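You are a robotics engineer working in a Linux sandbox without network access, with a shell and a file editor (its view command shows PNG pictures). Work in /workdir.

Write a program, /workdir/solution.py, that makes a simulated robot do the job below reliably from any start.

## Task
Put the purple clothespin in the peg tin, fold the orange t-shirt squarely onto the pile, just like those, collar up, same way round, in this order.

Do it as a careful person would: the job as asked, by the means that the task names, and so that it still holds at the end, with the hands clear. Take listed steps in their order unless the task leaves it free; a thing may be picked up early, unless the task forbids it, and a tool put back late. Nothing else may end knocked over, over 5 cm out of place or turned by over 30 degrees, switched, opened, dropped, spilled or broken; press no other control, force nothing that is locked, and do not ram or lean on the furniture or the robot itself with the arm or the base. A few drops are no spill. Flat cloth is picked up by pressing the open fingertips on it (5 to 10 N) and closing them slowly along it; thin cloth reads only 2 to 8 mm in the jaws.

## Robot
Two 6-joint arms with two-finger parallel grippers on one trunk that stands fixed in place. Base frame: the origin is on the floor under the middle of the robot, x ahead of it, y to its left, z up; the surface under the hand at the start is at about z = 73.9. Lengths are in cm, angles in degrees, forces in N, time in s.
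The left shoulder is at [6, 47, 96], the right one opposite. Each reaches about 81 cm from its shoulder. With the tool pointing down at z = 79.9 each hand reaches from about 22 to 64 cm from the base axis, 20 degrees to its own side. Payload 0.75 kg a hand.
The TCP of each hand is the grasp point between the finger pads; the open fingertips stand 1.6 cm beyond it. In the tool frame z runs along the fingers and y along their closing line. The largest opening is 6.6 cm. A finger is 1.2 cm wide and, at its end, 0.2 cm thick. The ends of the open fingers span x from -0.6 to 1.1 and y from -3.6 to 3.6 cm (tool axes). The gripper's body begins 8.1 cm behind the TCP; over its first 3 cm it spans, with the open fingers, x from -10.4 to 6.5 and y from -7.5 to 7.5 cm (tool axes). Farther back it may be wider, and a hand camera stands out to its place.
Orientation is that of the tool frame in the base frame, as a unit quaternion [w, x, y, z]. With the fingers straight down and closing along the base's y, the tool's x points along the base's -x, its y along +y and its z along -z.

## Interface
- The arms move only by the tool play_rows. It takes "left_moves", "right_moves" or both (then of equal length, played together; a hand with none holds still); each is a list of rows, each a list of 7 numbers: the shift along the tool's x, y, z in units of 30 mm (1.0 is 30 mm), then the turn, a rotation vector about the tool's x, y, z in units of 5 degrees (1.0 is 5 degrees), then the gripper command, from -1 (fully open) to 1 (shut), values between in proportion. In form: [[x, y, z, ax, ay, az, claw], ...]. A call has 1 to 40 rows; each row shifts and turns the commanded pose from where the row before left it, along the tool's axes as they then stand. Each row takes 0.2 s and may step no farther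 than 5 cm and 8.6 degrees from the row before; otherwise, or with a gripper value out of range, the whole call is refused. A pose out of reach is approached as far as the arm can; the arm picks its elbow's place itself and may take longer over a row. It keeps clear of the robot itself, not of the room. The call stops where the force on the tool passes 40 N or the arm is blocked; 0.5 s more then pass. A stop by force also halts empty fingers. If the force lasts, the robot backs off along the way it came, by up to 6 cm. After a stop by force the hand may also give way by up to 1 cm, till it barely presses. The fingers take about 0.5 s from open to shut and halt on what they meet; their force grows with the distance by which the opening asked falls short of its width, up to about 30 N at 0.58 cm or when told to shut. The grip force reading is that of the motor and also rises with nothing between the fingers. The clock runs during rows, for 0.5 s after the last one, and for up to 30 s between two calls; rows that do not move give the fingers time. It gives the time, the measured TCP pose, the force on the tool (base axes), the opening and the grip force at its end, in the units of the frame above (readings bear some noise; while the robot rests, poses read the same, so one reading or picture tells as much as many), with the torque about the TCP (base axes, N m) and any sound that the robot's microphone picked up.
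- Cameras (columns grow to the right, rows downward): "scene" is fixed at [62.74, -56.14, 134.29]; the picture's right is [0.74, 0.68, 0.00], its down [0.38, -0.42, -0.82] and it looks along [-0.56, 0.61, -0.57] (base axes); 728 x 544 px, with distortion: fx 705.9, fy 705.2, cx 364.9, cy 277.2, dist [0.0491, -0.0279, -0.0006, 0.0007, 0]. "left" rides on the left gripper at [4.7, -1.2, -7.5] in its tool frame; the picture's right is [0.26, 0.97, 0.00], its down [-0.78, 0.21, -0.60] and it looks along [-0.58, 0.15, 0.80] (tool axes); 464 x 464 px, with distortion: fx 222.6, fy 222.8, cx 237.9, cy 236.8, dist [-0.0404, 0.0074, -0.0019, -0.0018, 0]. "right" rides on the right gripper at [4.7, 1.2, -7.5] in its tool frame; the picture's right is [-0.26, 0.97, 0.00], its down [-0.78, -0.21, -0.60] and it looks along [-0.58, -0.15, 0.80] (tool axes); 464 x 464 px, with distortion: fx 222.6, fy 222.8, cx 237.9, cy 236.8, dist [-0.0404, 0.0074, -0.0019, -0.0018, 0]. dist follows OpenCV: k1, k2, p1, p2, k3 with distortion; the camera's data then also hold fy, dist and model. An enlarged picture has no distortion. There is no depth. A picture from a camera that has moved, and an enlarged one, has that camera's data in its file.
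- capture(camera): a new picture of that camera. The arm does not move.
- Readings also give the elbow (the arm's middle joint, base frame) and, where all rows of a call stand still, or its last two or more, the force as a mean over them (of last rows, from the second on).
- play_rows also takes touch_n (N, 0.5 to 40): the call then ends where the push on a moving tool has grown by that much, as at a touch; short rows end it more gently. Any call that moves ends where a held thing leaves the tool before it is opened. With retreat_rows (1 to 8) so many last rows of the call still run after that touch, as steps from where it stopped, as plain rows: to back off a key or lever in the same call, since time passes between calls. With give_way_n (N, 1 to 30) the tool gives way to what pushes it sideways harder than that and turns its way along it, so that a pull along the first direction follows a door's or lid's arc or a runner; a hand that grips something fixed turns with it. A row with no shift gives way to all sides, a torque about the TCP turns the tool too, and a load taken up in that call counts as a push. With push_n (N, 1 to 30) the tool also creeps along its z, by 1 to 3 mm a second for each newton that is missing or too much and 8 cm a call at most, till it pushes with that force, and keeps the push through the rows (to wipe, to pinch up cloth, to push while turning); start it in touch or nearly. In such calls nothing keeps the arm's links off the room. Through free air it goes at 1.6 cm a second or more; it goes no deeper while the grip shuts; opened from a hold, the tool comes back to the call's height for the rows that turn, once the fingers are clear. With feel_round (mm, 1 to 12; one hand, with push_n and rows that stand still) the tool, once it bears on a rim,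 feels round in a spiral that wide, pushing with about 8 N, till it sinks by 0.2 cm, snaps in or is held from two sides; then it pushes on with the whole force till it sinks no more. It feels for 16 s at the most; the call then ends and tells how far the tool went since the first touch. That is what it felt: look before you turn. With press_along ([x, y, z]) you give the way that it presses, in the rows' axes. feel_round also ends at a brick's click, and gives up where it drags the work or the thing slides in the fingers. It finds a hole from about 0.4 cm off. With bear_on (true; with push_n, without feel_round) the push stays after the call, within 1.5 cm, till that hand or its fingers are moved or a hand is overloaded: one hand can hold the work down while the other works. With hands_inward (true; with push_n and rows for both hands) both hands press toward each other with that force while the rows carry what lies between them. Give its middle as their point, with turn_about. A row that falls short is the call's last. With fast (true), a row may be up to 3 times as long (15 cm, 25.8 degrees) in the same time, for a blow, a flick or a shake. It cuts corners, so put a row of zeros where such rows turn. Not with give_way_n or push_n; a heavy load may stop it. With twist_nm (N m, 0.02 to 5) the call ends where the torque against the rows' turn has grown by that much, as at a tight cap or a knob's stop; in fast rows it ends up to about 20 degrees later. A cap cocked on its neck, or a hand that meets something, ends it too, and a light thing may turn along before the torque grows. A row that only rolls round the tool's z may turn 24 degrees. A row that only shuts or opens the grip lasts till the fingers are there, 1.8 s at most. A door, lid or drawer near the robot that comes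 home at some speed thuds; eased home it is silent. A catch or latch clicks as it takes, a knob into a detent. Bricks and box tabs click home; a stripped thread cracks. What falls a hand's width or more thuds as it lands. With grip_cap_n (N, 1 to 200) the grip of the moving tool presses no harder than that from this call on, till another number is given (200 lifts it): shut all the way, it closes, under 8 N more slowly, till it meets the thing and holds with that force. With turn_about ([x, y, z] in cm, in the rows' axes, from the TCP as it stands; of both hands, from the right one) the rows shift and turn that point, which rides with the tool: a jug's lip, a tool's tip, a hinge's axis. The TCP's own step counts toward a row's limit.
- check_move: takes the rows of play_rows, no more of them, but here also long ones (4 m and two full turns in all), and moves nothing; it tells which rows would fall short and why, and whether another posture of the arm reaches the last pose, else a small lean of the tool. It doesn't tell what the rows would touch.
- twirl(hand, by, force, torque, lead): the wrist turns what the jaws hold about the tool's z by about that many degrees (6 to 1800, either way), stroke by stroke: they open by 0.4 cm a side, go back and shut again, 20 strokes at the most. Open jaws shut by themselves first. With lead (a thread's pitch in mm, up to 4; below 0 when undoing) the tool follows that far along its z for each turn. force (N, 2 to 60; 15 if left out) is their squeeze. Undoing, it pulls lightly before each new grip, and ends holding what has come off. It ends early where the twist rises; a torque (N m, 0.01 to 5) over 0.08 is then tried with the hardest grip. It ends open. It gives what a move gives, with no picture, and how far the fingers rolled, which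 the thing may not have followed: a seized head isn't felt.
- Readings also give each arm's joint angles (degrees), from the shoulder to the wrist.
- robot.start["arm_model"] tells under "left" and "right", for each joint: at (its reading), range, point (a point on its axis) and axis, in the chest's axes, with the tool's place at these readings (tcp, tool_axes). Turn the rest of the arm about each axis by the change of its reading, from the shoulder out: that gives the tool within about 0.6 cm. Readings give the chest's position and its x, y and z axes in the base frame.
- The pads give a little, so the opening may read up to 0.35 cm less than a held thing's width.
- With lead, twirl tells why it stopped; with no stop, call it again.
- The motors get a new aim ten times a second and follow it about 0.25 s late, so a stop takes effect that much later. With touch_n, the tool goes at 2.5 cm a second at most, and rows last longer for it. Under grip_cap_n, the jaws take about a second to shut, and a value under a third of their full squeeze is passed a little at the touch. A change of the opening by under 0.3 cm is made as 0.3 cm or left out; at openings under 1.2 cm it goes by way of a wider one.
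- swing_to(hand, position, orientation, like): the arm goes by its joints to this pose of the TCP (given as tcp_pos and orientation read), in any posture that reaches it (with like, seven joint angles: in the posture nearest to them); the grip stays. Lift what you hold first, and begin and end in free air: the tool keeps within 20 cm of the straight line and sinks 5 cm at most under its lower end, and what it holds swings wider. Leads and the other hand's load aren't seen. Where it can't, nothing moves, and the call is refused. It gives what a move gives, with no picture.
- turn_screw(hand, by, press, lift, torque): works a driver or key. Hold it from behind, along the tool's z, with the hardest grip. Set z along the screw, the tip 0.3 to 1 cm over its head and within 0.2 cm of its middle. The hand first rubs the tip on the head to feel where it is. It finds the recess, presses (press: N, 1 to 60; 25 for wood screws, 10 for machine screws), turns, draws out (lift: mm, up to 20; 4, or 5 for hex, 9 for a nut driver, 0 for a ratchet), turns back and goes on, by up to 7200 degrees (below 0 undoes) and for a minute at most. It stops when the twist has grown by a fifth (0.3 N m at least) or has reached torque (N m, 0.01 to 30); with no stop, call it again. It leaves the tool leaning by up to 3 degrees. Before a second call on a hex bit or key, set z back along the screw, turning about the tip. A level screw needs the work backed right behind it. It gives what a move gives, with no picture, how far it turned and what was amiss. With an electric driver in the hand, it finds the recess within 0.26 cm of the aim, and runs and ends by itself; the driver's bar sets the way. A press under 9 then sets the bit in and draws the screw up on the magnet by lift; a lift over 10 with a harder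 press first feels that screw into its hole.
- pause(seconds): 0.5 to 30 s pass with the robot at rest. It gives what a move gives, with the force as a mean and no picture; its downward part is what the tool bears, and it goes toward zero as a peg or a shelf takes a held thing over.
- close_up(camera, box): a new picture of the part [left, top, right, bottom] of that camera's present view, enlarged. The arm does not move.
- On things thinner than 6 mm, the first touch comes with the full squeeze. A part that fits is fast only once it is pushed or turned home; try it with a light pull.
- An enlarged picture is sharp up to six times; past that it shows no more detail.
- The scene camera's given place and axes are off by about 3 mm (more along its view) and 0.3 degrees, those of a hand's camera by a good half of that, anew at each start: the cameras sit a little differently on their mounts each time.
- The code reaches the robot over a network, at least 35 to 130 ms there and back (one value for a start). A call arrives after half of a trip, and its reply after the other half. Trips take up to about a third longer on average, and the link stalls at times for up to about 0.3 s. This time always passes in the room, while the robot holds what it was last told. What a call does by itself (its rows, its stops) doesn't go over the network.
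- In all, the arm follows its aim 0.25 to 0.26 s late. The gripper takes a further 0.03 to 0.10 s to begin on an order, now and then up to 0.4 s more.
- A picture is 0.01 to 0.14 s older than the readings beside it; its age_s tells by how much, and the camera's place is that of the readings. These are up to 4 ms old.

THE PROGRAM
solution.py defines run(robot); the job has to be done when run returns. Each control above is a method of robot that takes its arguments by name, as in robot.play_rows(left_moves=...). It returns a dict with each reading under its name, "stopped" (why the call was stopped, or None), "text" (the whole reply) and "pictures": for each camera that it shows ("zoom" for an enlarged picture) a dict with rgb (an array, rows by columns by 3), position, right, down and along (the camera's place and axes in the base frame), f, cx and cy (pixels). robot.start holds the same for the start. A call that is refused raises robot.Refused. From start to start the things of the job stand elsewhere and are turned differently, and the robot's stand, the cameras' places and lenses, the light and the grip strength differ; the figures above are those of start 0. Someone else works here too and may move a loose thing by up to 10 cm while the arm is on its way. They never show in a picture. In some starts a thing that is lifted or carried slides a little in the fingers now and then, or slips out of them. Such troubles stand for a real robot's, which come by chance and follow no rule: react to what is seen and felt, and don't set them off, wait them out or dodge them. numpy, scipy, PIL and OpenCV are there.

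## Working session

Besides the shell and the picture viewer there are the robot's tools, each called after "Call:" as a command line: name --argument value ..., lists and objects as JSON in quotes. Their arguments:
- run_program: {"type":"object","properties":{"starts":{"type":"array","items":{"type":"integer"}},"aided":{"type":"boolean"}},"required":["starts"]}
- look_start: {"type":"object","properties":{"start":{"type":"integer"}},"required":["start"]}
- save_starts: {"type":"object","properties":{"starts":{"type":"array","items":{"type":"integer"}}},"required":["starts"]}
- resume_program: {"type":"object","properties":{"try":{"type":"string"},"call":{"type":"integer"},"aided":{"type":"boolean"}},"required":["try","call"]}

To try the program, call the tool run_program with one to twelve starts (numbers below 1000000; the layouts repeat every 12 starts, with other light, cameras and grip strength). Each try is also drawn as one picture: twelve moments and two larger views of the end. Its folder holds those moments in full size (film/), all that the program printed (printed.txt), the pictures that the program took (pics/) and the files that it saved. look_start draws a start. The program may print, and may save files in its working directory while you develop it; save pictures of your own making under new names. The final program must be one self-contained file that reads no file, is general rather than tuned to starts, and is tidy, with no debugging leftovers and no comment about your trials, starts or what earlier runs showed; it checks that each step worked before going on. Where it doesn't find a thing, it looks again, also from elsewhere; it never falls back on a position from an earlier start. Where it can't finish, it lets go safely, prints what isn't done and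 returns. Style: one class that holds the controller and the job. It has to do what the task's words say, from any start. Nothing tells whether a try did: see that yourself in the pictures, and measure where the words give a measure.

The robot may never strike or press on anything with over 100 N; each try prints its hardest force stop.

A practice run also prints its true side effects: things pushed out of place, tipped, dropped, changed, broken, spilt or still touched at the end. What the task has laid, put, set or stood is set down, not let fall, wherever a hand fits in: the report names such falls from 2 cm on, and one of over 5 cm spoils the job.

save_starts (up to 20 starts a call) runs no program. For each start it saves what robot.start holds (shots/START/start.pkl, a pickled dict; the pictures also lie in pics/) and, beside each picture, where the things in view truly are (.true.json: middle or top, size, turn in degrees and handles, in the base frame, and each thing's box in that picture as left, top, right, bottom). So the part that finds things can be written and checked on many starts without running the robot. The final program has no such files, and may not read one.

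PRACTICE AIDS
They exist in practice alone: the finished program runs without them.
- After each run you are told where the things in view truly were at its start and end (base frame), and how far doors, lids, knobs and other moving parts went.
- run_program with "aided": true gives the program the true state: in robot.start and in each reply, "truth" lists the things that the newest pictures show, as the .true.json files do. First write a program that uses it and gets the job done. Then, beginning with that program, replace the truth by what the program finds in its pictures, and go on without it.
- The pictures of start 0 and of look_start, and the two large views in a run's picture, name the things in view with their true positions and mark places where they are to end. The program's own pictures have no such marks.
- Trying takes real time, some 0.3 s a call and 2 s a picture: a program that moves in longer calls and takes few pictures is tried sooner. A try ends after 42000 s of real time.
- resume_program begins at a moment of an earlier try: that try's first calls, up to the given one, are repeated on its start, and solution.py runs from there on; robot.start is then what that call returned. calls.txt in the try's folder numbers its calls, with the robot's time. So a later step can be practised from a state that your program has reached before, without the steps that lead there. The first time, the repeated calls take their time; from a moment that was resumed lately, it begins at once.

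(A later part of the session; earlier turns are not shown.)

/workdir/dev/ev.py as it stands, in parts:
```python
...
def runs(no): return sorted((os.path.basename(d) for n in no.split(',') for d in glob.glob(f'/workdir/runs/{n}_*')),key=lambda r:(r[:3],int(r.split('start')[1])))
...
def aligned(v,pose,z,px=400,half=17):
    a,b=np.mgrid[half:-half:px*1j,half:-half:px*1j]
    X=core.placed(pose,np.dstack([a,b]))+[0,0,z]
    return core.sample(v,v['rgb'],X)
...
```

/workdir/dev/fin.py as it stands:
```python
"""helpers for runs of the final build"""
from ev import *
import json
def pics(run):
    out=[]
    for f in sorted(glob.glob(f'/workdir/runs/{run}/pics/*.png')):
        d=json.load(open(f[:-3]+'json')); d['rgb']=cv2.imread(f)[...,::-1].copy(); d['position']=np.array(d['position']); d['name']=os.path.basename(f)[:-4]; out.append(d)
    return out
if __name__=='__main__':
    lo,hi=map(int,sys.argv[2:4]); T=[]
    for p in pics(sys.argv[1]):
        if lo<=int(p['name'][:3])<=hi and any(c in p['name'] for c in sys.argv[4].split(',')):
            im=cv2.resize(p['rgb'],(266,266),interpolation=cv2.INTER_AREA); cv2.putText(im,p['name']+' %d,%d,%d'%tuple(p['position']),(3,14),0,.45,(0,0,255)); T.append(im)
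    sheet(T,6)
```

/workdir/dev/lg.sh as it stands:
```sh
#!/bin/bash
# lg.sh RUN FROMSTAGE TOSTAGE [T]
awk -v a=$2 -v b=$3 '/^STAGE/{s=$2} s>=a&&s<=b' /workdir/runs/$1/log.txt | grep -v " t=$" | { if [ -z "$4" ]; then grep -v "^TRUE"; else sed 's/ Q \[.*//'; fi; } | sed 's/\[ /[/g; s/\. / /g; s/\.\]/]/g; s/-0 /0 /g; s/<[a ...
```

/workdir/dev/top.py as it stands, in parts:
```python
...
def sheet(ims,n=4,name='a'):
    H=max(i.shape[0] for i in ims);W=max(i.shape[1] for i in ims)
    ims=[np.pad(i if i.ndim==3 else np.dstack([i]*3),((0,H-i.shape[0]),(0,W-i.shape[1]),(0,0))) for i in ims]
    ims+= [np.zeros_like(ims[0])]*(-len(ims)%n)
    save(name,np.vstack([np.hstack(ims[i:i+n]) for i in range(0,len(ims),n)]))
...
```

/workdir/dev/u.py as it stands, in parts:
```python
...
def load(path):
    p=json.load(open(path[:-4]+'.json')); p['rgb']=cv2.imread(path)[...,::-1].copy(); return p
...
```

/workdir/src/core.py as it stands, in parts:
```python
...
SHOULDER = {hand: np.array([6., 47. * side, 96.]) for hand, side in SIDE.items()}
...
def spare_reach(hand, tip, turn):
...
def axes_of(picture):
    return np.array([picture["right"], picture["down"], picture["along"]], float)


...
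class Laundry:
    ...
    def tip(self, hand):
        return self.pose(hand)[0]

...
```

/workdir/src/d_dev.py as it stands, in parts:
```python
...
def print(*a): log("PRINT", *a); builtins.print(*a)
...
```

View /workdir/pics/a.png

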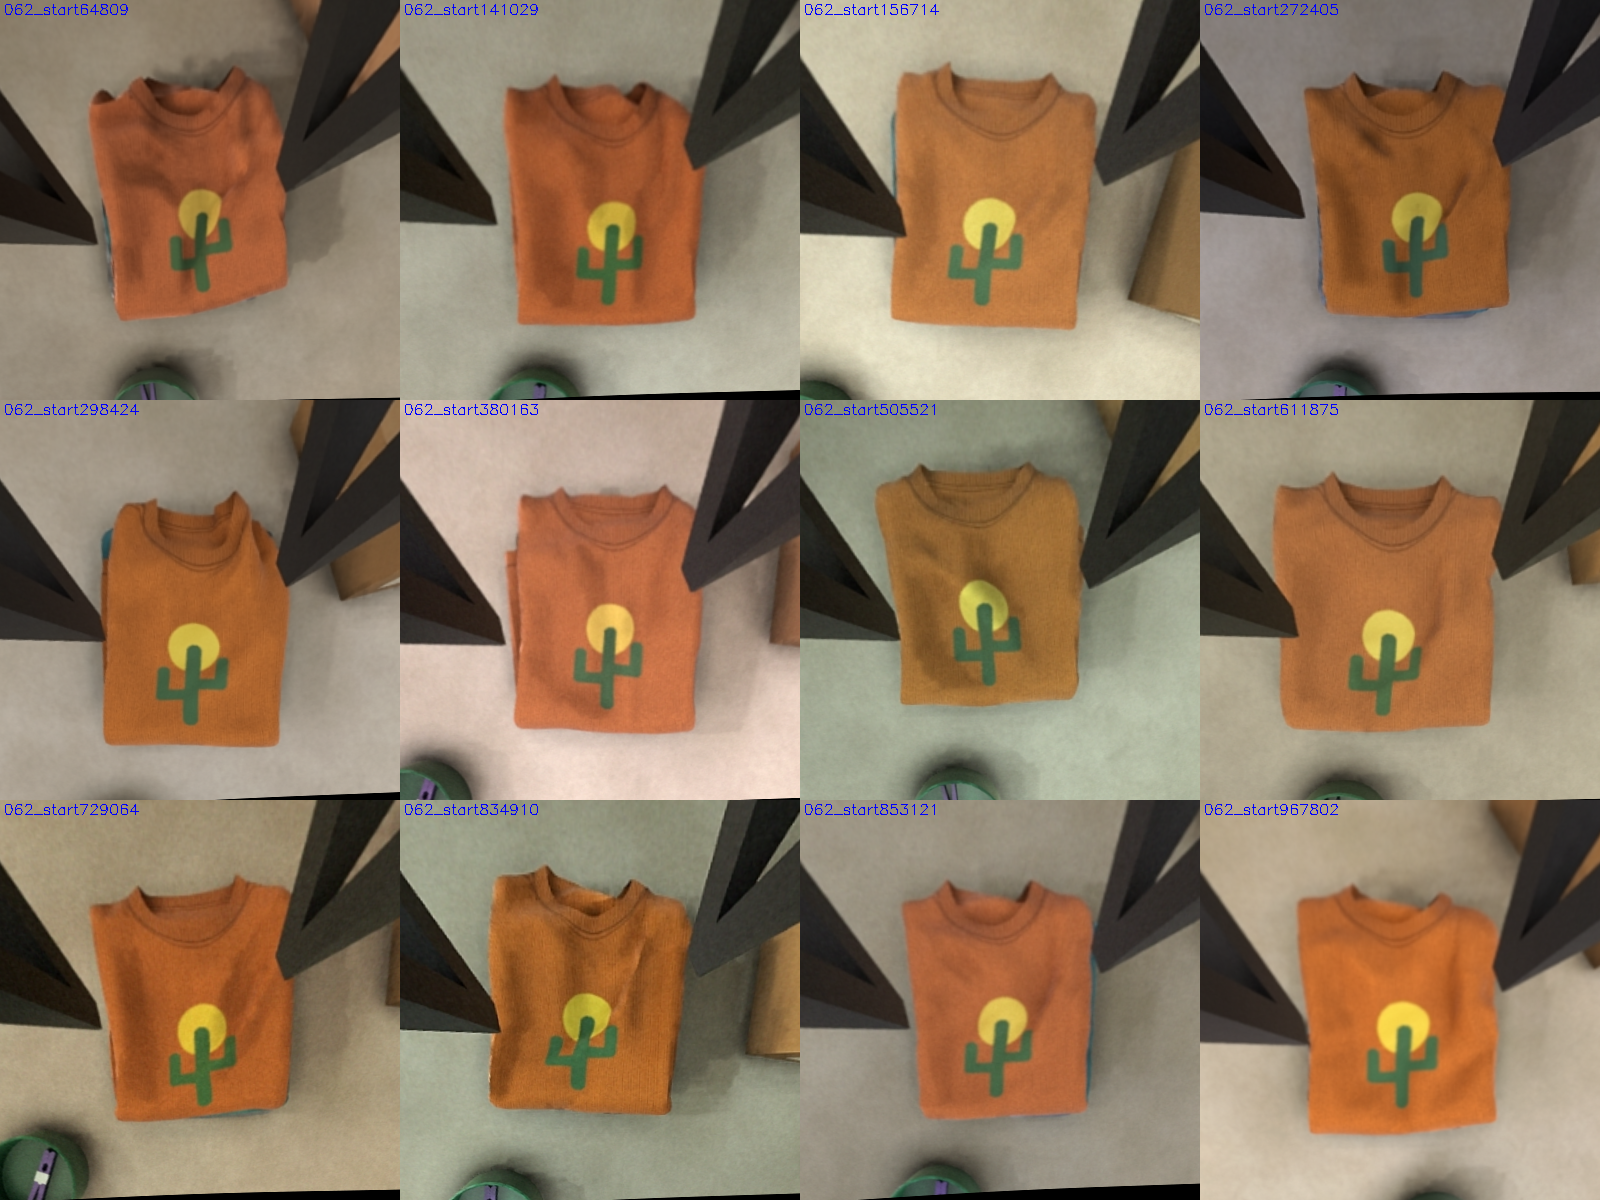

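```bash
cd /workdir/dev && python3 fin.py 062_start298424 125 300 right && cp ../pics/a.png ../pics/b.png && python3 fin.py 062_start64809 105 300 right
```

```text
(no output)
```

View /workdir/pics/b.png

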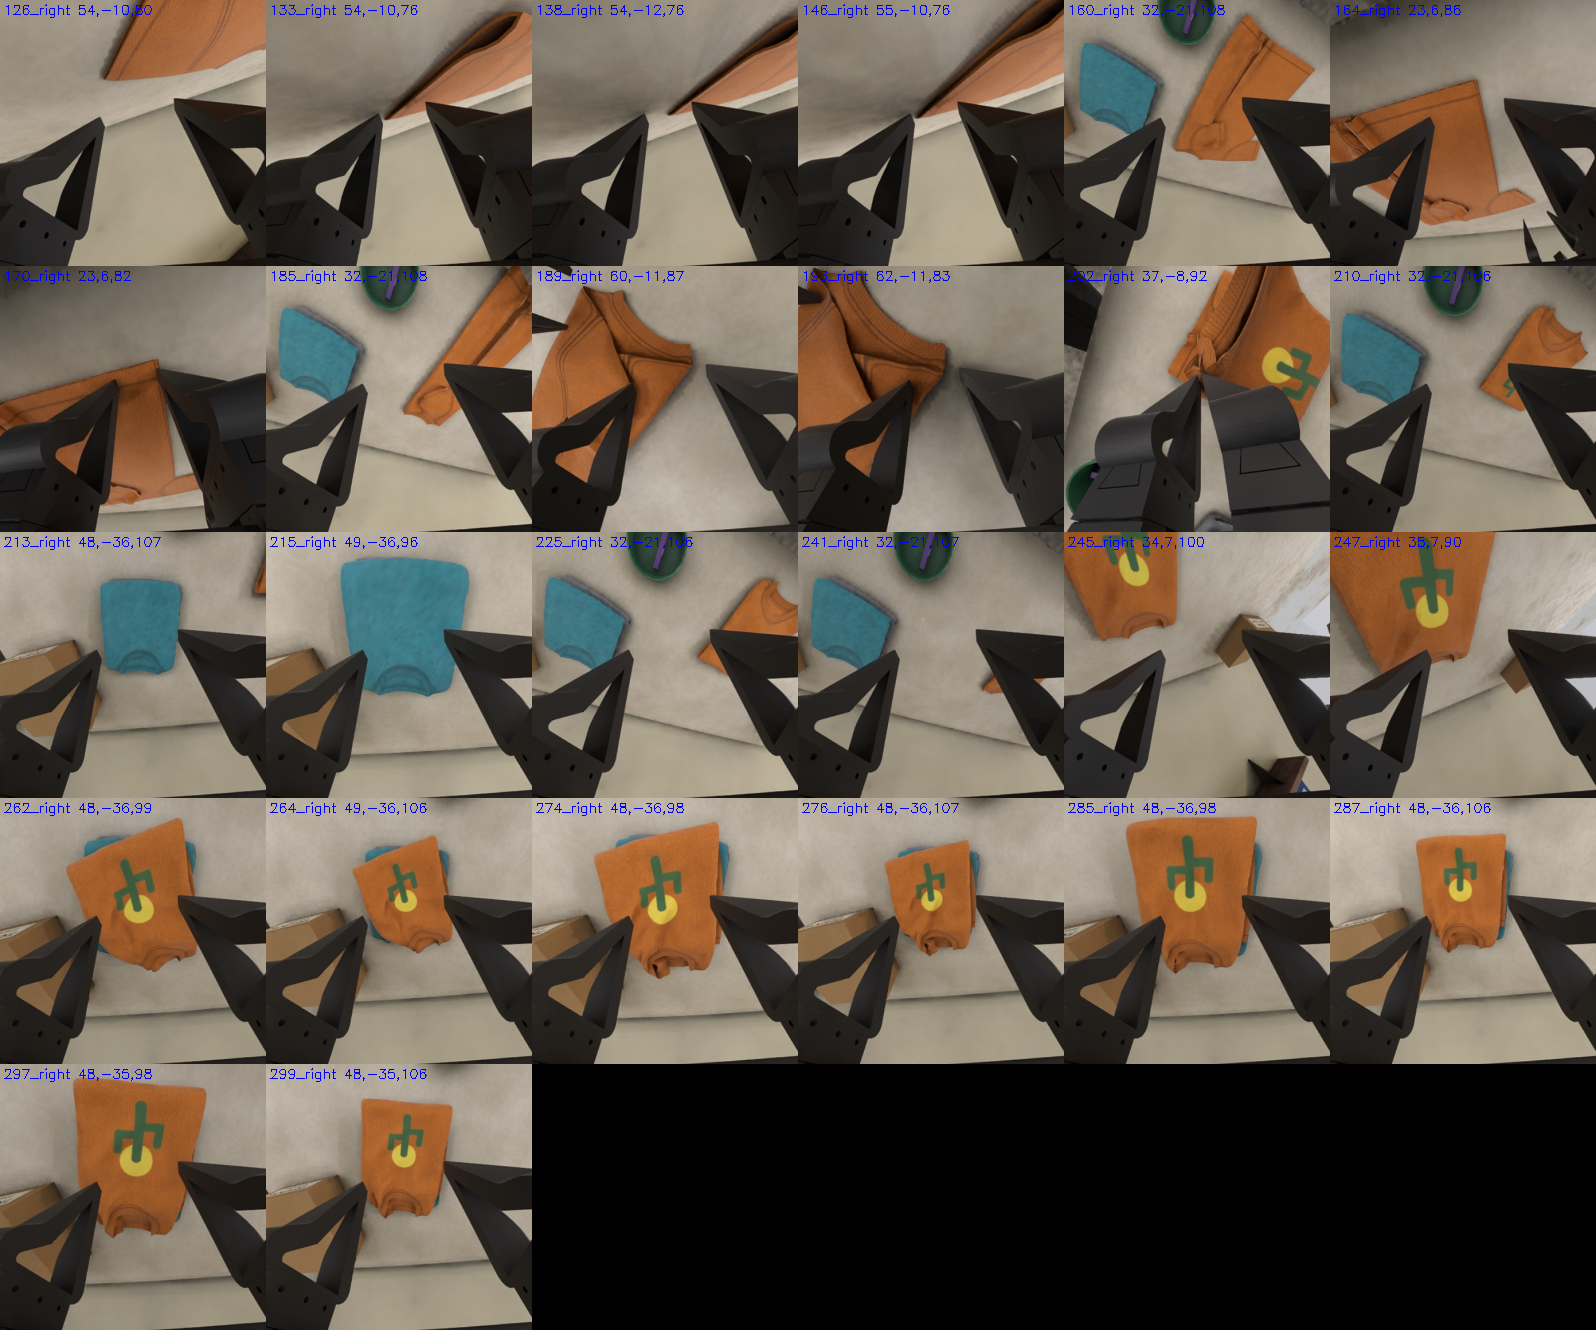

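View /workdir/pics/a.png

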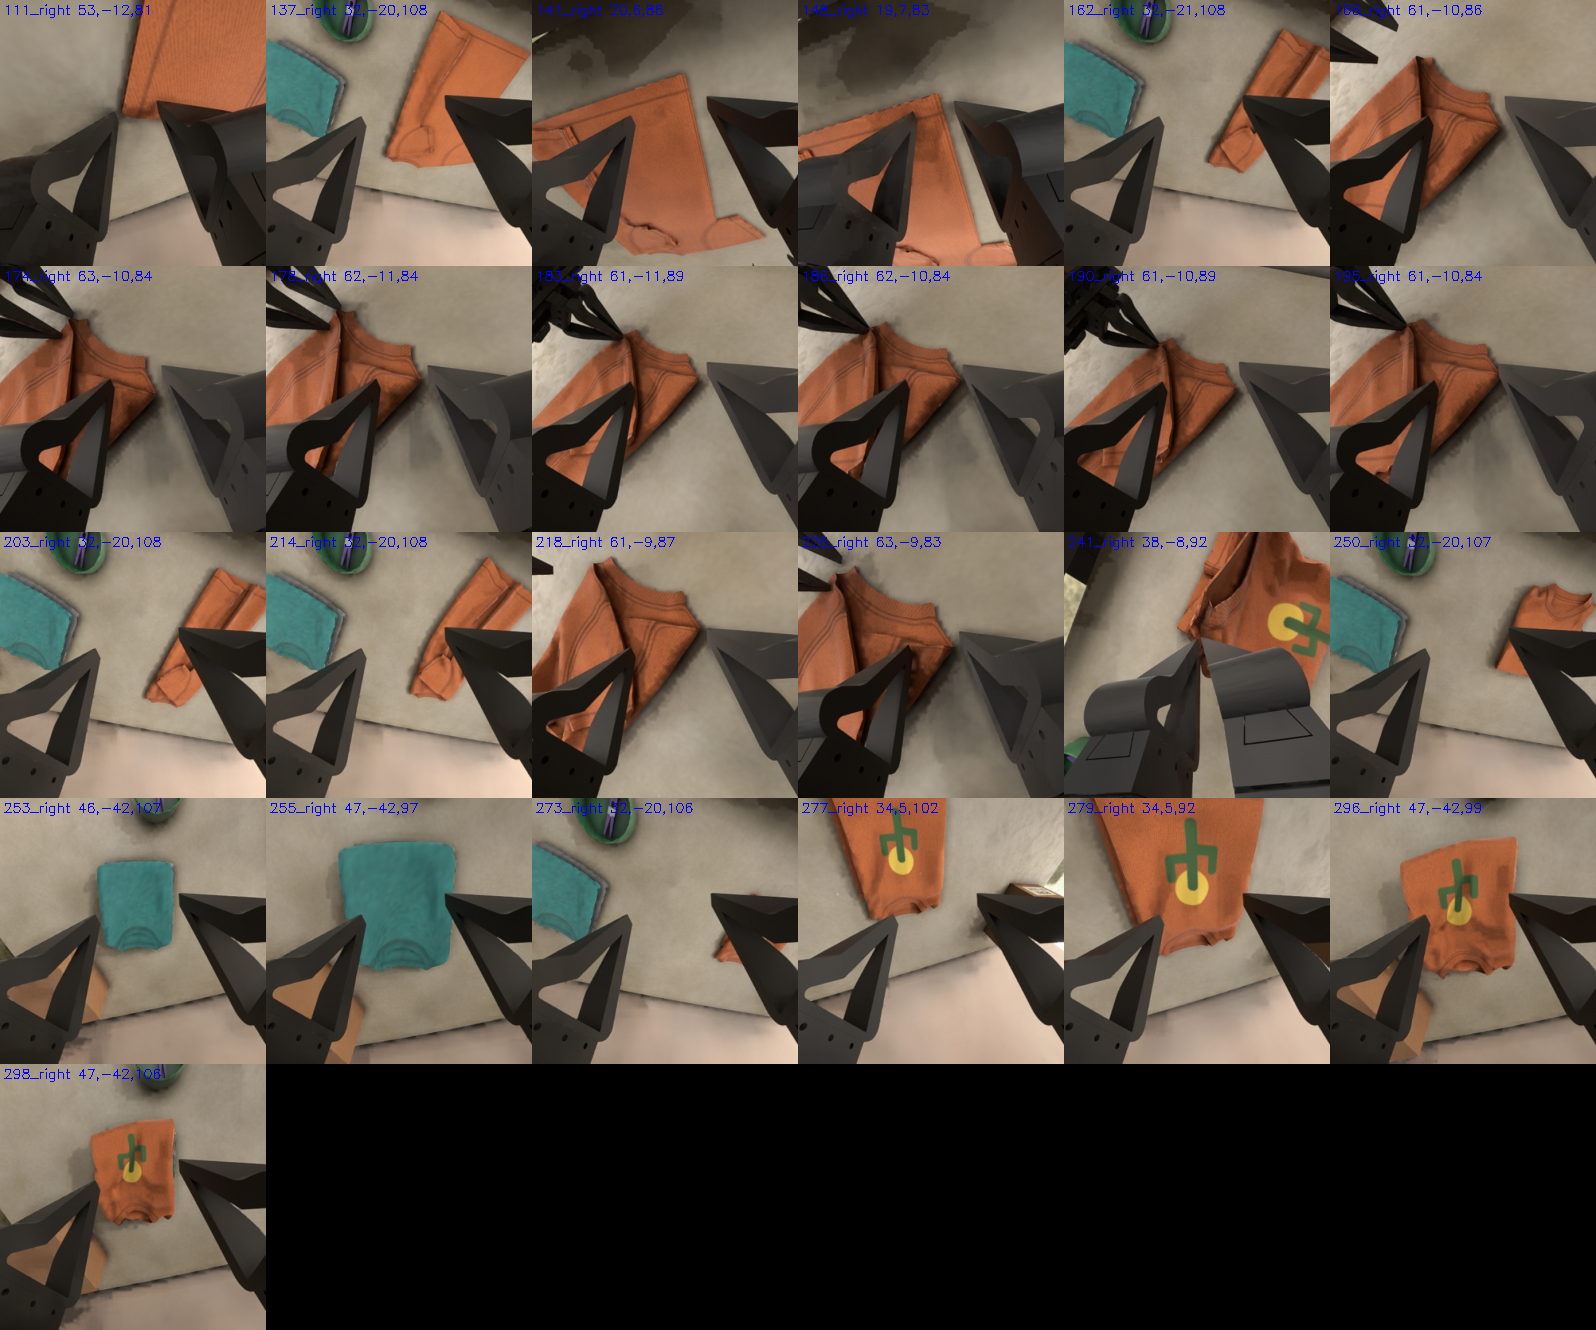

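```bash
cd /workdir/dev && cat > fl.py <<'EOF'
"""fl.py RUNNO: tip place and lean at each low picture of final-build runs"""
from fin import *
def tool_of(d,hand):
    s=1 if hand=='left' else -1
    C=np.array([[.26*s,.97,0],[-.78,.21*s,-.6],[-.58,.15*s,.8]]); U,_,V=np.linalg.svd(C); C=U@V
    R=core.axes_of(d).T@C
    return np.array(d['position'])-R@[4.7,-1.2*s,-7.5-1.6],R
if __name__=='__main__':
  for r in ([a for a in sys.argv[1:] if 'start' in a] or runs(sys.argv[1])):
    print(r)
    for f in sorted(glob.glob(f'/workdir/runs/{r}/pics/*t.json')):
        hand=f.split('_')[-1][:-5]; tip,R=tool_of(json.load(open(f)),hand)
        if tip[2]<77 and tip[0]>54: print('  ',os.path.basename(f)[:5],tip,'lean %.0f'%np.degrees(np.arccos(-R[2,2])),'dist %.1f'%np.linalg.norm((tip-core.SHOULDER[hand])[:2]),'body %.1f'%(R@[-10.4,0,-9.7])[2],'spare %.1f'%core.spare_reach(hand,tip,core.Rotation.from_matrix(R)))
EOF
python3 fl.py 062_start64809 062_start298424 062_start505521 060_start330117 060_start216104; cat x37.py; python3 x37.py 056; grep -h "STAGE 3" ../runs/056_*/log.txt
```

```text
062_start64809
   103_r [ 60. -11.  77.] lean 18 dist 64.9 body 11.8 spare 1.6
   111_r [ 60.4 -11.7  74.3] lean 19 dist 64.8 body 11.8 spare 1.3
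   147_l [55.9 15.8 73.7] lean 17 dist 58.8 body 11.8 spare 6.6
   173_l [63.8  9.1 73.6] lean 37 dist 69.1 body 1.6 spare 0.3
   174_r [64.7 -5.9 75.6] lean 55 dist 71.6 body -3.1 spare 1.2
   178_r [63.8 -7.  75.5] lean 55 dist 70.3 body -2.9 spare 2.2
   186_r [64.6 -5.6 76.1] lean 57 dist 71.7 body -3.4 spare 1.5
   195_r [63.7 -5.3 76. ] lean 57 dist 71.2 body -3.4 spare 2.0
   225_l [61.4  9.  73.6] lean 34 dist 67.2 body 2.4 spare 1.9
   226_r [64.  -5.7 74.3] lean 47 dist 71.2 body -1.0 spare 0.0
   235_l [62.3  9.2 73.7] lean 33 dist 67.8 body 2.6 spare 1.1
062_start298424
   103_r [64.3 -4.8 76.7] lean 53 dist 72.0 body 14.0 spare 2.6
   110_r [65.7 -7.3 74. ] lean 54 dist 71.7 body 13.9 spare 1.6
   114_r [63.7 -7.7 74.5] lean 54 dist 69.8 body 13.9 spare 3.6
   121_r [64.  -8.8 74.7] lean 54 dist 69.5 body 13.9 spare 3.9
   133_r [64.3 -7.4 74.5] lean 54 dist 70.5 body 13.9 spare 3.0
   138_r [64.2 -9.1 74.7] lean 54 dist 69.5 body 14.0 spare 3.9
   146_r [64.9 -7.3 74.4] lean 54 dist 71.0 body 13.9 spare 2.4
   169_l [60.9 15.1 74.4] lean 21 dist 63.4 body 11.6 spare 3.1
   195_l [62.7  7.5 74.7] lean 37 dist 69.1 body 1.5 spare 0.2
   196_r [60.8 -8.7 73.8] lean 33 dist 66.8 body 2.6 spare 2.0
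062_start505521
   107_r [ 59.8 -11.   74.9] lean 19 dist 64.8 body 11.9 spare 1.6
   133_l [56.2 16.7 74.4] lean 17 dist 58.6 body 11.8 spare 7.0
   159_l [63.7  8.4 74.2] lean 39 dist 69.4 body 1.1 spare 0.6
   160_r [63.8 -5.7 75.2] lean 44 dist 71.0 body -0.1 spare 0.4
060_start330117
   108_r [ 60.1 -11.5  74.7] lean 19 dist 64.7 body 11.9 spare 1.7
   134_l [57.3 15.9 74.1] lean 17 dist 60.0 body 11.8 spare 5.4
   159_l [63.5  9.5 74. ] lean 33 dist 68.7 body 2.6 spare -0.0
   160_r [64.2 -5.6 74.9] lean 46 dist 71.4 body -0.8 spare 0.1
060_start216104
   130_r [61.1 -9.8 76.6] lean 24 dist 66.5 body 12.6 spare 1.8
   137_r [ 61.5 -11.2  73.6] lean 24 dist 66.0 body 12.5 spare 1.6
   159_l [58.6 16.3 74.3] lean 21 dist 60.9 body 11.6 spare 5.6
   177_l [61.   7.6 76.7] lean 36 dist 67.7 body 2.0 spare 1.9
   184_l [63.2  7.3 74.5] lean 39 dist 69.6 body 1.0 spare 0.2
   185_r [60.8 -8.1 73.6] lean 33 dist 67.2 body 2.6 spare 1.6
from ev import *
import pickle,collections
D=collections.defaultdict(dict)
for r in runs(sys.argv[1]):
    raw_=pickle.load(open(f'/workdir/runs/{r}/raw.pkl','rb'))
    L={};s=0
    for l in open(f'/workdir/runs/{r}/log.txt'):
        if l.startswith('STAGE'): s=l.split()[1]
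        if l[:1].isdigit(): L[int(l.split()[0])]=(s,l.split()[1],l)
    for n,x in raw_:
        if isinstance(n,int) and 'left_joint angles' in x:
            for h in ('left','right'):
                if f'| {h[0]} ' in L[n][2]:
                    k=(L[n][0],L[n][1],h[0]); D[k][r]=max(D[k].get(r,-99),x[h+'_joint angles'][1])
for k in sorted(D):
    v=np.array(list(D[k].values()))
    if v.max()>65.5: print(*k,len(v),'median %.1f'%np.median(v),'top',np.sort(v)[::-1][:6])
1 carry<lay_side_over r 12 median 62.8 top [65.6 64.2 64.1 63.7 63.3 62.9]
1 let_go<lay_side_over r 12 median 67.2 top [68.4 68.1 68.1 67.8 67.7 67.2]
1 pinch<lay_side_over l 12 median 65.5 top [70.1 69.5 68.3 66.7 66.4 65.5]
1 press<pinch l 12 median 65.4 top [69.9 68.9 68.4 66.8 66.4 65.7]
1 rise<survey r 12 median 65.1 top [67.1 66.9 66.1 65.4 65.4 65.3]
2 let_go<lay_side_over l 12 median 66.7 top [68.4 67.4 67.2 67.  66.9 66.7]
3 lay_collar_over<fold_in_half r 12 median 64.3 top [66.3 66.1 65.2 64.8 64.7 64.5]
3 pinch<lay_collar_over l 12 median 68.0 top [68.9 68.9 68.9 68.6 68.5 68.5]
3 pinch<lay_collar_over r 12 median 67.8 top [69.3 69.1 68.9 68.3 68.1 68. ]
3 press<pinch l 12 median 67.4 top [68.5 68.5 68.4 68.3 68.2 67.9]
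3 press<pinch r 12 median 67.5 top [68.8 68.2 67.9 67.9 67.8 67.5]
3 settle<pinch l 10 median 66.5 top [67.4 67.  66.8 66.5 66.5 66.5]
3 settle<pinch r 9 median 65.7 top [67.4 66.8 65.8 65.7 65.7 65.3]
4 pinch<tow_round l 12 median 66.0 top [68.4 66.8 66.4 66.4 66.  66. ]
4 press<pinch l 12 median 65.4 top [66.4 66.3 66.  65.6 65.6 65.4]
4 settle<pinch l 9 median 64.7 top [65.9 65.7 64.8 64.7 64.7 64.3]
STAGE 3 fold_in_half call 131 table 73.16 squint [-1.2 -1.5 2.3] [ 2. -2.6 -3. ] w=707
STAGE 3 fold_in_half call 130 table 73.66 squint [ 0.6 -1.4 1.2] [ 0.1 2.4 -3.8] w=719
STAGE 3 fold_in_half call 130 table 74.55 squint [ 2.9 -2.5 -0.1] [-2.6 1.3 -1.6] w=764
STAGE 3 fold_in_half call 126 table 75.16 squint [ 3.3 -2.5 -1.5] [-1.2 -2.2 0.6] w=774
STAGE 3 fold_in_half call 127 table 74.56 squint [ 1.4 0.8 -2.2] [-6. -0.2 4.1] w=778
STAGE 3 fold_in_half call 127 table 74.55 squint [ 0.7 -0.5 -1.7] [-0.4 -1.3 2.8] w=715
STAGE 3 fold_in_half call 124 table 74.89 squint [-2.4 0.1 -0.8] [ 1.1 -2.9 -0. ] w=738
STAGE 3 fold_in_half call 124 table 74.79 squint [4.9 2.8 1.4] [-3. -3.3 -0.7] w=629
STAGE 3 fold_in_half call 126 table 74.6 squint [-3.1 -0.8 -0.2] [ 0.7 -1.2 0.1] w=726
STAGE 3 fold_in_half call 130 table 74.48 squint [-2.7 -1.1 0.6] [-4. -2.1 1.6] w=738
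STAGE 3 fold_in_half call 126 table 73.22 squint [1. 0. 1.2] [ 2.3 -1.7 -3. ] w=718
STAGE 3 fold_in_half call 128 table 75.09 squint [ 1.4 -0.1 4.4] [-3.6 -1.2 1.9] w=747
```

```bash
cd /workdir/dev && python3 - <<'EOF'
from fin import *
T=[]
for r,names in (('062_start64809',['161_left','202_left','213_left','249_left']),('062_start298424',['159_left','184_left','209_left','240_left'])):
    for p in pics(r):
        if p['name'] in names:
            im=aligned(p,(43,3,0),74,400,26); cv2.putText(im,r[9:]+' '+p['name'],(3,14),0,.5,(0,0,255)); T.append(im)
sheet(T,4)
EOF
```

```text
(no output)
```

View /workdir/pics/a.png

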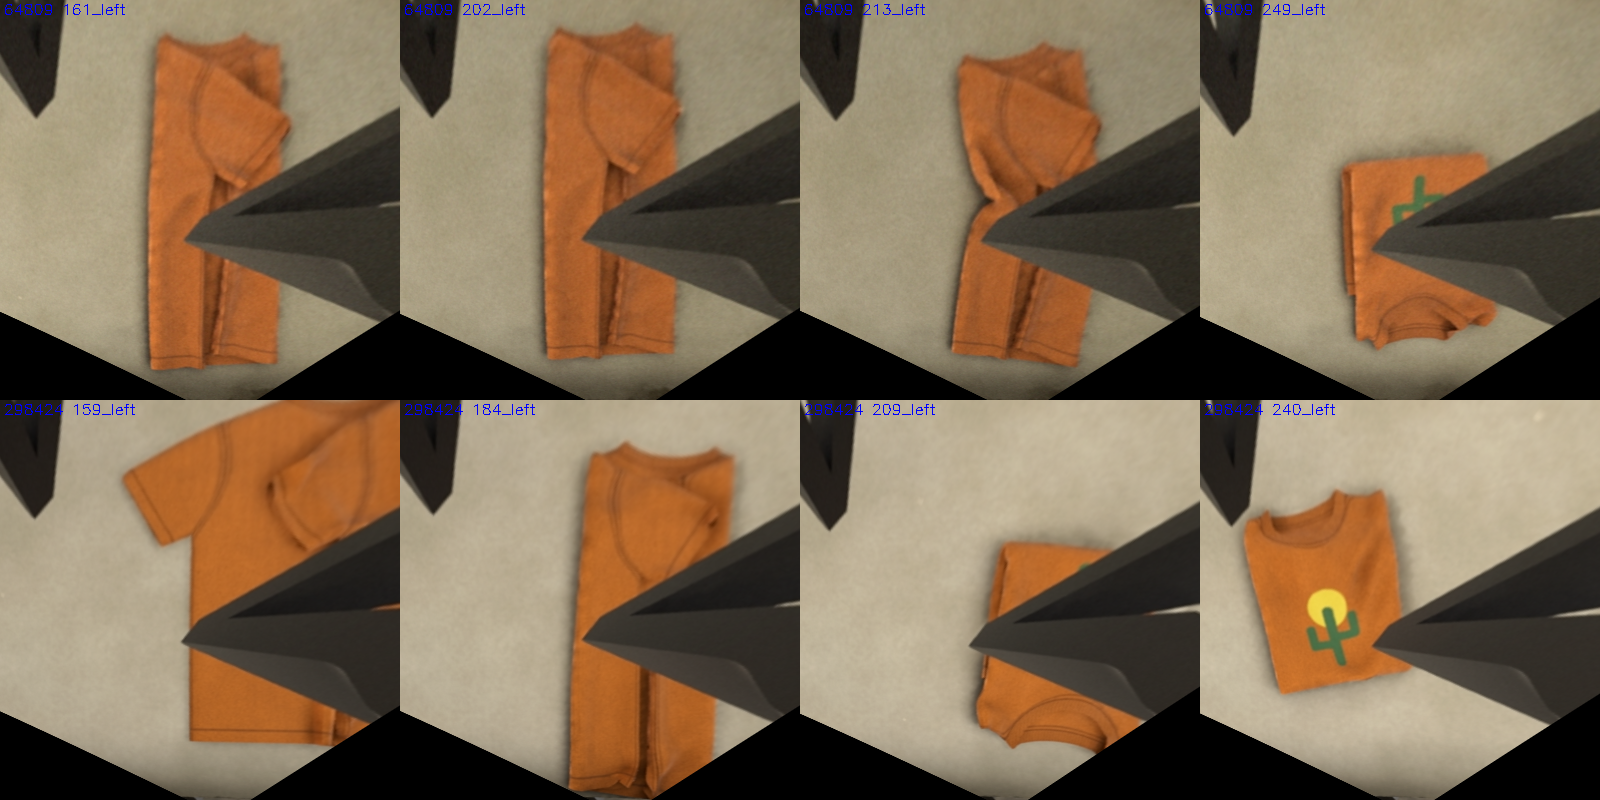

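```bash
cd /workdir/dev && python3 - <<'EOF'
from fin import *
T=[]
for r in ('062_start298424','060_start216104'):
    for p in pics(r):
        if 'left' in p['name'] and 55<int(p['name'][:3])<128 and p['position'][2]>100:
            im=aligned(p,(47,8,0),73.6,320,32); cv2.putText(im,r[9:]+' '+p['name'],(3,14),0,.5,(0,0,255)); T.append(im)
sheet(T,5)
EOF
for d in ../runs/056_* ../runs/055_*; do n=${d##*start}; echo "L$((n%12)) $(awk '/^STAGE/{s=$2} s==1' $d/log.txt | grep "FIT shirt" | sed 's/FIT shirt //; s/ cov.*//' | tail -n +2 | head -n -1 | tr '\n' ' ') $(awk '/^STAGE/{s=$2} s==1' $d/log.txt | grep -m1 'press<pinch' | sed 's/.*t=[0-9.]* //; s/d=\[[^]]*\]//g; s/F=\[[^]]*\]//g; s/g=[0-9./]*//g')"; done | sort -V
```

```text
L0 [20.9 3. 4.5] [24.6 10.4 3.9]  | l [28.1 -5.7 74.5]  l=7   | r [ 59.4 -12.8 74.2]  l=18  
L0 [21.3 2. 5.5] [25. 10. 5.3]  | l [28.4 -5.1 73.6]  l=4   | r [ 59.9 -12.2 73.5]  l=20  
L1 [23.3 -9.6 -4.2] [24.2 10.1 -5.1]  | l [25.4 -5.1 75. ]  l=5   | r [ 54.7 -17.2 75.1]  l=19  
L1 [23.4 -8.6 -4.3] [24.1 10.1 -4.8]  | l [25.5 -5.5 75. ]  l=7   | r [ 54.8 -17.2 75. ]  l=18  
L2 [23.6 -8.4 -4.9] [24.2 10.4 -5.1]  | l [25.4 -5.5 75.4]  l=8   | r [ 55. -17.6 75.6]  l=18  
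L2 [24. -8.7 -4.2] [24.1 10.4 -4.2]  | l [25.7 -5.9 75.7]  l=4   | r [ 55.2 -17.5 75.6]  l=18  
L3 [24.7 6.9 2.6] [25. 10.2 2.4]  | l [28.2 -5.7 74.9]  l=7   | r [ 59.1 -13. 74.9]  l=18  
L3 [25. 6.5 3.2] [25.1 10. 3.9]  | l [28.6 -5.8 75.4]  l=4   | r [ 59.7 -12.5 75.2]  l=16  
L4 [20.9 -5.2 2. ] [24.5 9.5 2.7]  | l [27.4 -6.6 73.7]  l=3   | r [ 58.2 -13.6 73.6]  l=16  
L4 [21.1 -4.9 1.7] [24.4 9.5 2.8]  | l [27.1 -6.6 73.5]  l=6   | r [ 58.3 -13.7 73.7]  l=18  
L5 [26.7 5.7 5.4] [25.6 9.9 6.9]  | l [29.8 -5.5 74.8]  l=4   | r [ 61.2 -10.6 75. ]  l=24  
L5 [26.8 6.1 5.3] [25.7 10. 6.3]  | l [29.8 -5.4 74. ]  l=6   | r [ 61.1 -10.5 74.3]  l=24  
L6 [22.2 1.6 3.5] [24.3 9.9 3.5]  | l [28.1 -6.2 74.8]  l=6   | r [ 59.2 -13.7 75. ]  l=19  
L6 [22.6 2.2 3. ] [24.3 9.6 3.2]  | l [27.2 -6.6 74.9]  l=6   | r [ 58.4 -14.1 74.8]  l=18  
L7 [19.1 0.2 -0.4] [24.6 9.6 -0.1]  | l [26.7 -6.5 76.1]  l=3   | r [ 57.4 -15.7 75.6]  l=19  
L7 [19. 0.3 -0.4] [24.8 9.6 -0.1]  | l [26.7 -6.5 76.2]  l=6   | r [ 58. -15.5 75.5]  l=17  
L8 [26.1 -5.6 22.4] [26.3 8.9 23.5] [ 28. -13.7 -2.2 -1. 5.3 4.5] [23.3 8.1 25.4]  | l [32.6 -3.8 79. ]  l=2   | r [68. -1.9 80.8]  l=66  
L8 [26.9 8.1 6.1] [25.2 10.3 6.6]  | l [28.8 -6. 75.3]  l=0   | r [ 61.8 -10.9 75.2]  l=23  
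L9 [19.7 -5.3 5.1] [24.9 9.5 6. ]  | l [28.4 -6.4 73.9]  l=4   | r [ 60.6 -11.8 74.3]  l=20  
L9 [19.8 -5.2 5.1] [24.9 9.5 5.6]  | l [28.5 -6.6 74. ]  l=4   | r [ 59.7 -11.9 74.3]  l=19  
L10 [26.8 0.9 0.5] [25.4 9.7 1.4]  | l [28.3 -7.7 74.6]  l=2   | r [ 59.3 -14.9 75.2]  l=20  
L10 [26.9 0.9 0.4] [25.4 9.7 1. ]  | l [28.2 -7.7 74.7]  l=4   | r [ 59.3 -14.8 74.9]  l=18  
L11 [ 27.4 -11.7 -2.7] [25.7 9.3 -1.1]  | l [28. -6.4 74.7]  l=4   | r [ 58.1 -16.3 74.9]  l=18  
L11 [ 27.5 -11.5 -2.3] [26. 9.3 -1.2]  | l [27.9 -6.9 73.8]  l=5   | r [ 58.3 -16.2 73.6]  l=18  
```

View /workdir/pics/a.png

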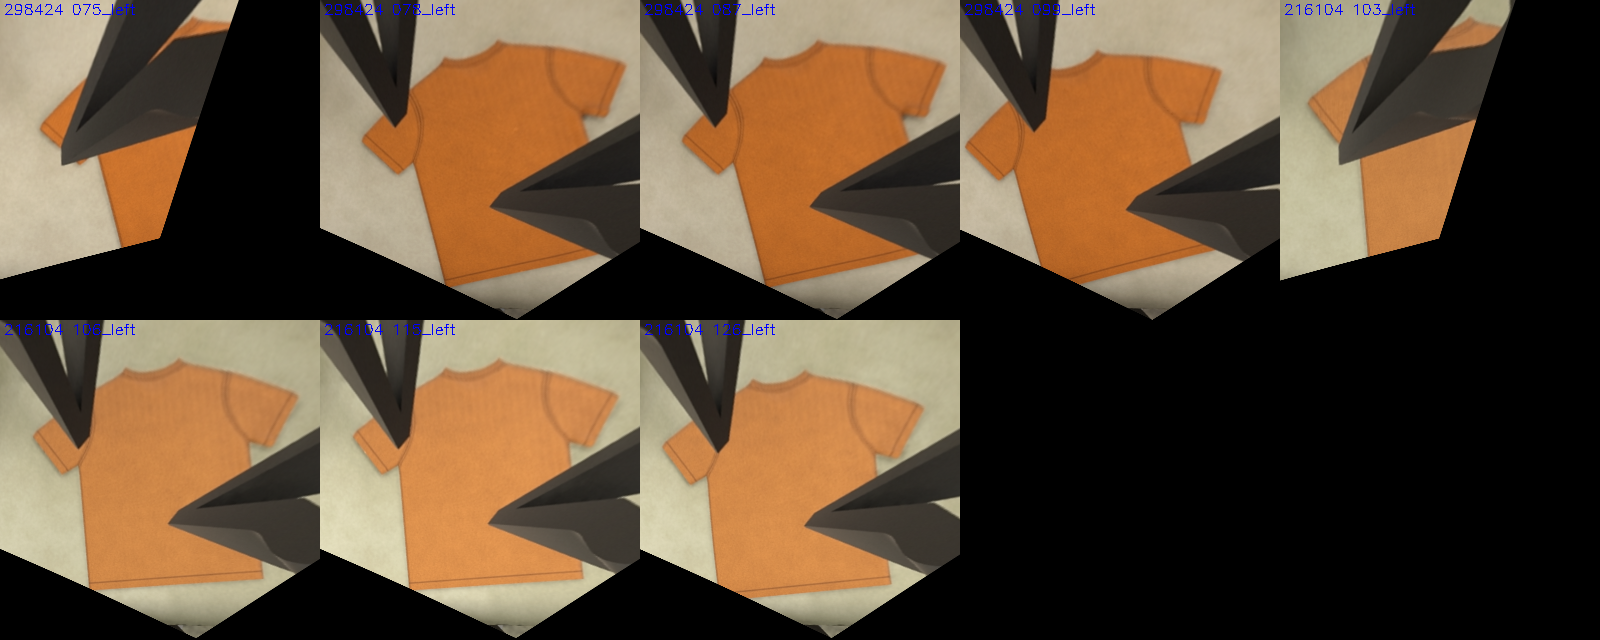

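```bash
cd /workdir/dev && for d in ../runs/055_* ../runs/056_* ../runs/05[789]_*; do n=${d##*start}; [ $((n%12)) = 8 ] && echo $d $(grep -m1 "STAGE 1" $d/log.txt); done; r=$(for d in ../runs/055_* ../runs/056_*; do grep -l "FIT shirt \[26.3 8.9 23.5" $d/log.txt; done); echo $r; ./lg.sh $(basename $(dirname $r)) 0 0 T | grep -v "TRUE folded\|TRUE peg tin\|carton\|jaw" | sed 's/ own.*//' | cut -c1-130 | head -90; python3 fin.py 062_start298424 1 76 right,left
```

```text
../runs/055_start654320 STAGE 1 fold_first_side call 59 table 74.8 squint w=231
../runs/056_start654320 STAGE 1 fold_first_side call 57 table 74.79 squint w=190
../runs/057_start654320
../runs/058_start654320
../runs/059_start654320
../runs/055_start654320/log.txt
STAGE 0 put_peg_away call 0 table 73.9 squint w=0
TRUE purple clothespin [28.4, 46.8, 75.2] -62.0
TRUE orange t-shirt mid [50.4, 11.2, 74.9]
7 park t=2.9 | r [36 -37.8 99.8] d=[0 0.2 -0.1] l=1 F=[2 1 0] g=6.61/0
8 pick_peg t=5.3 | l [28 47 84.2] d=[0.4 -0.2 0.3] l=1 F=[1 0 1] g=6.61/0
10 pick_peg t=6.5 | l [29.2 45.5 78.2] d=[0.5 -0.1 0.3] l=1 F=[-1 0 2] g=6.61/0
12 pick_peg t=7.4 | l [28.9 45.7 76.7] d=[0.6 -0.4 0.3] l=1 F=[0 0 1] g=4.2/0
13 settle t=8.2 | l [28.3 46 76.5] d=[0.5 -0.4 0 ] l=1 F=[1 -1 -1] g=4.2/0
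14 press t=9.7 | l [28.5 46.1 76.2] d=[0.7 -0.3 -0.3] l=1 F=[1 -1 2] g=4.2/0
15 press t=10.9 | l [28.5 46.2 75.8] d=[0.7 -0.3 0.1] l=1 F=[0 0 1] g=4.2/0
16 press t=12.1 | l [28.4 46.2 75.6] d=[0.6 -0.3 0.2] l=1 F=[-1 -1 2] g=4.2/0
17 press t=13.2 | l [28.5 46.2 75.3] d=[0.7 -0.3 0.2] l=1 F=[2 0 1] g=4.2/0
18 press t=14.4 | l [28.5 46.2 75 ] d=[0.7 -0.3 0.2] l=1 F=[2 1 0] g=4.2/0
19 press t=15.6 | l [28.4 46.2 74.7] d=[0.7 -0.3 0.2] l=1 F=[-1 0 4] g=4.2/0
20 ease_off t=16.3 | l [28.2 46.2 74.8] d=[0.4 -0.3 0.1] l=1 F=[1 0 -1] g=4.2/0
21 ease_off t=17.1 | l [28.2 46.2 75.1] d=[0.5 -0.3 0.1] l=1 F=[1 -1 -2] g=4.2/0
22 pick_peg t=20.5 | l [28.2 46.2 75.2] d=[0.4 -0.3 0.2] l=1 F=[1 0 1] g=1.23/12
TRUE purple clothespin [28.2, 46.7, 75.2] -61.0
23 rise t=21.7 | l [27.4 46.3 83.4] d=[-0.4 -0.1 -0.2] l=1 F=[-1 0 -3] g=1.23/16
TRUE purple clothespin [27.4, 47.2, 83.4] -60.0
24 pass_peg_on t=24.6 | l [36 0.5 81.6] d=[0 0.5 0.1] l=1 F=[-2 4 0] g=1.23/16
TRUE purple clothespin [36.4, 1.8, 81.3] 1.0
25 set_peg_down t=26.0 | l [36.3 -0.1 77 ] d=[0.3 -0.1 0.5] l=1 F=[1 0 1] g=1.23/16
TRUE purple clothespin [36.7, 1.3, 76.7] 1.0
26 press t=27.6 | l [36.4 -0.2 75.8] d=[0.4 -0.2 -1 ] l=1 F=[1 1 4] g=1.23/16
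TRUE purple clothespin [36.8, 1.2, 75.5] 0.0
TRUE orange t-shirt mid [50.4, 11.2, 74.9]
27 press t=28.7 | l [36.7 0 75.8] d=[0.7 0 0.5] l=1 F=[0 3 7] g=1.23/15
TRUE purple clothespin [37.0, 1.4, 75.4] 0.0
TRUE orange t-shirt mid [49.2, 6.5, 74.9]
28 set_peg_down t=30.1 | l [36.5 0.1 75.4] d=[0.5 0.1 -0.5] l=1 F=[2 -3 2] g=2.83/0
TRUE purple clothespin [36.8, 1.0, 75.6] 5.0
TRUE orange t-shirt mid [48.5, 3.9, 75.0]
29 rise t=31.2 | l [36.1 0.8 82.5] d=[0.1 0.8 -2 ] l=2 F=[0 0 -1] g=2.8/0
TRUE purple clothespin [36.6, 1.3, 75.6] 4.0
TRUE orange t-shirt mid [48.5, 3.9, 75.0]
30 rise t=32.0 | l [36.1 0.8 84 ] d=[0.1 0.8 -0.6] l=2 F=[0 0 -2] g=2.8/0
31 park t=35.0 | l [36.1 37.8 101.5] d=[0.1 -0.2 0.9] l=0 F=[2 0 1] g=6.61/0
32 pick_peg t=38.0 | r [36 -0.1 84.8] d=[0 -0.1 0.2] l=0 F=[-2 -5 0] g=6.61/0
34 pick_peg t=39.2 | r [36.5 0.4 79.1] d=[0.1 0.4 0.6] l=1 F=[0 0 0] g=6.61/0
36 pick_peg t=40.6 | r [36.9 0.1 76.9] d=[0 0.1 -0.2] l=0 F=[-1 -4 0] g=4.2/0
37 press t=42.2 | r [36.9 0.2 75.3] d=[0 0.2 -1.7] l=0 F=[-2 -3 1] g=4.2/0
38 press t=43.3 | r [37 0.3 74.9] d=[0.1 0.3 0.1] l=1 F=[-3 -4 5] g=4.2/0
39 ease_off t=44.1 | r [37 0.2 74.9] d=[0.1 0.3 0 ] l=0 F=[-1 -2 4] g=4.2/0
40 ease_off t=45.0 | r [36.9 0.2 74.9] d=[0 0.2 -0.3] l=0 F=[0 0 2] g=4.2/0
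41 ease_off t=45.8 | r [36.9 0.1 74.9] d=[-0.1 0.1 -0.6] l=0 F=[0 -1 2] g=4.2/0
TRUE purple clothespin [36.6, 1.2, 75.6] 4.0
TRUE orange t-shirt mid [48.5, 3.9, 75.0]
42 ease_off t=46.6 | r [36.8 0 75 ] d=[-0.1 0 -0.9] l=0 F=[-1 -1 2] g=4.2/0
TRUE purple clothespin [36.5, 1.2, 75.6] 5.0
TRUE orange t-shirt mid [48.5, 3.9, 75.0]
43 ease_off t=47.4 | r [36.8 -0.1 74.9] d=[-0.2 -0.1 -0.9] l=1 F=[1 1 1] g=4.2/0
TRUE purple clothespin [36.4, 1.1, 75.6] 5.0
TRUE orange t-shirt mid [48.4, 3.8, 75.0]
44 ease_off t=48.1 | r [36.7 -0.2 75 ] d=[-0.2 -0.2 -0.9] l=1 F=[1 2 0] g=4.2/0
TRUE purple clothespin [36.4, 1.1, 75.6] 6.0
TRUE orange t-shirt mid [48.4, 3.8, 75.0]
45 ease_off t=48.9 | r [36.6 -0.3 75.1] d=[-0.3 -0.2 -0.8] l=1 F=[1 1 -1] g=4.2/0
TRUE orange t-shirt mid [48.4, 3.8, 75.0]
46 ease_off t=49.7 | r [36.6 -0.2 75.4] d=[-0.3 -0.2 -0.6] l=1 F=[2 2 -2] g=4.2/0
TRUE purple clothespin [36.5, 1.1, 75.6] 6.0
TRUE orange t-shirt mid [48.4, 3.8, 75.0]
47 pick_peg t=53.0 | r [36.8 -0.2 75.6] d=[-0.1 -0.2 -0.4] l=1 F=[2 3 1] g=1.26/16
48 rise t=54.0 | r [36.7 -0.2 83 ] d=[-0.2 -0.2 -0.9] l=2 F=[-1 0 -2] g=1.26/16
TRUE purple clothespin [36.5, 1.1, 82.9] 6.0
49 lay_peg_in_tin t=56.2 | r [29.7 -25.2 85.3] d=[0.1 0.4 1 ] l=0 F=[1 2 0] g=1.26/16
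TRUE purple clothespin [29.8, -24.1, 85.2] 2.0
FIT tin [29.8 -25.6] cov 0.78 out 0.00 guess [29.2 -25.5]
51 lay_peg_in_tin t=57.1 | r [30.1 -25.2 82.1] d=[0.3 0.4 0.8] l=1 F=[0 0 1] g=1.26/16
TRUE purple clothespin [30.2, -24.0, 82.1] 2.0
52 settle t=57.9 | r [29.7 -25.6 81.6] d=[0.1 0.3 -0.3] l=1 F=[2 1 0] g=1.26/16
TRUE purple clothespin [29.7, -24.5, 81.6] 3.0
53 set_peg_down t=59.2 | r [30 -25.4 77.4] d=[0.4 0.6 0.2] l=1 F=[0 1 1] g=1.26/16
TRUE purple clothespin [29.9, -24.1, 77.3] 3.0
54 press t=60.8 | r [30 -25.4 76.3] d=[0.4 0.6 -0.9] l=1 F=[0 2 1] g=1.26/16
TRUE purple clothespin [29.9, -24.1, 76.2] 3.0
55 press t=62.0 | r [30 -25.4 75.7] d=[0.4 0.6 -0.1] l=1 F=[0 -1 4] g=1.26/16
TRUE purple clothespin [29.9, -24.1, 75.6] 3.0
56 press t=63.1 | r [30 -25.3 75.6] d=[0.5 0.6 0.5] l=1 F=[-1 -1 8] g=1.26/16
TRUE purple clothespin [29.9, -24.1, 75.6] 2.0
57 set_peg_down t=64.3 | r [29.8 -25.6 75.4] d=[0.2 0.4 -0.3] l=1 F=[1 1 -1] g=2.76/0
58 rise t=65.5 | r [29.2 -26.1 84 ] d=[-0.4 -0.1 -0.8] l=1 F=[0 1 -1] g=2.76/0
FIT tin [29.9 -25.6] cov 0.83 out 0.00 guess [30.1 -25.9]
```

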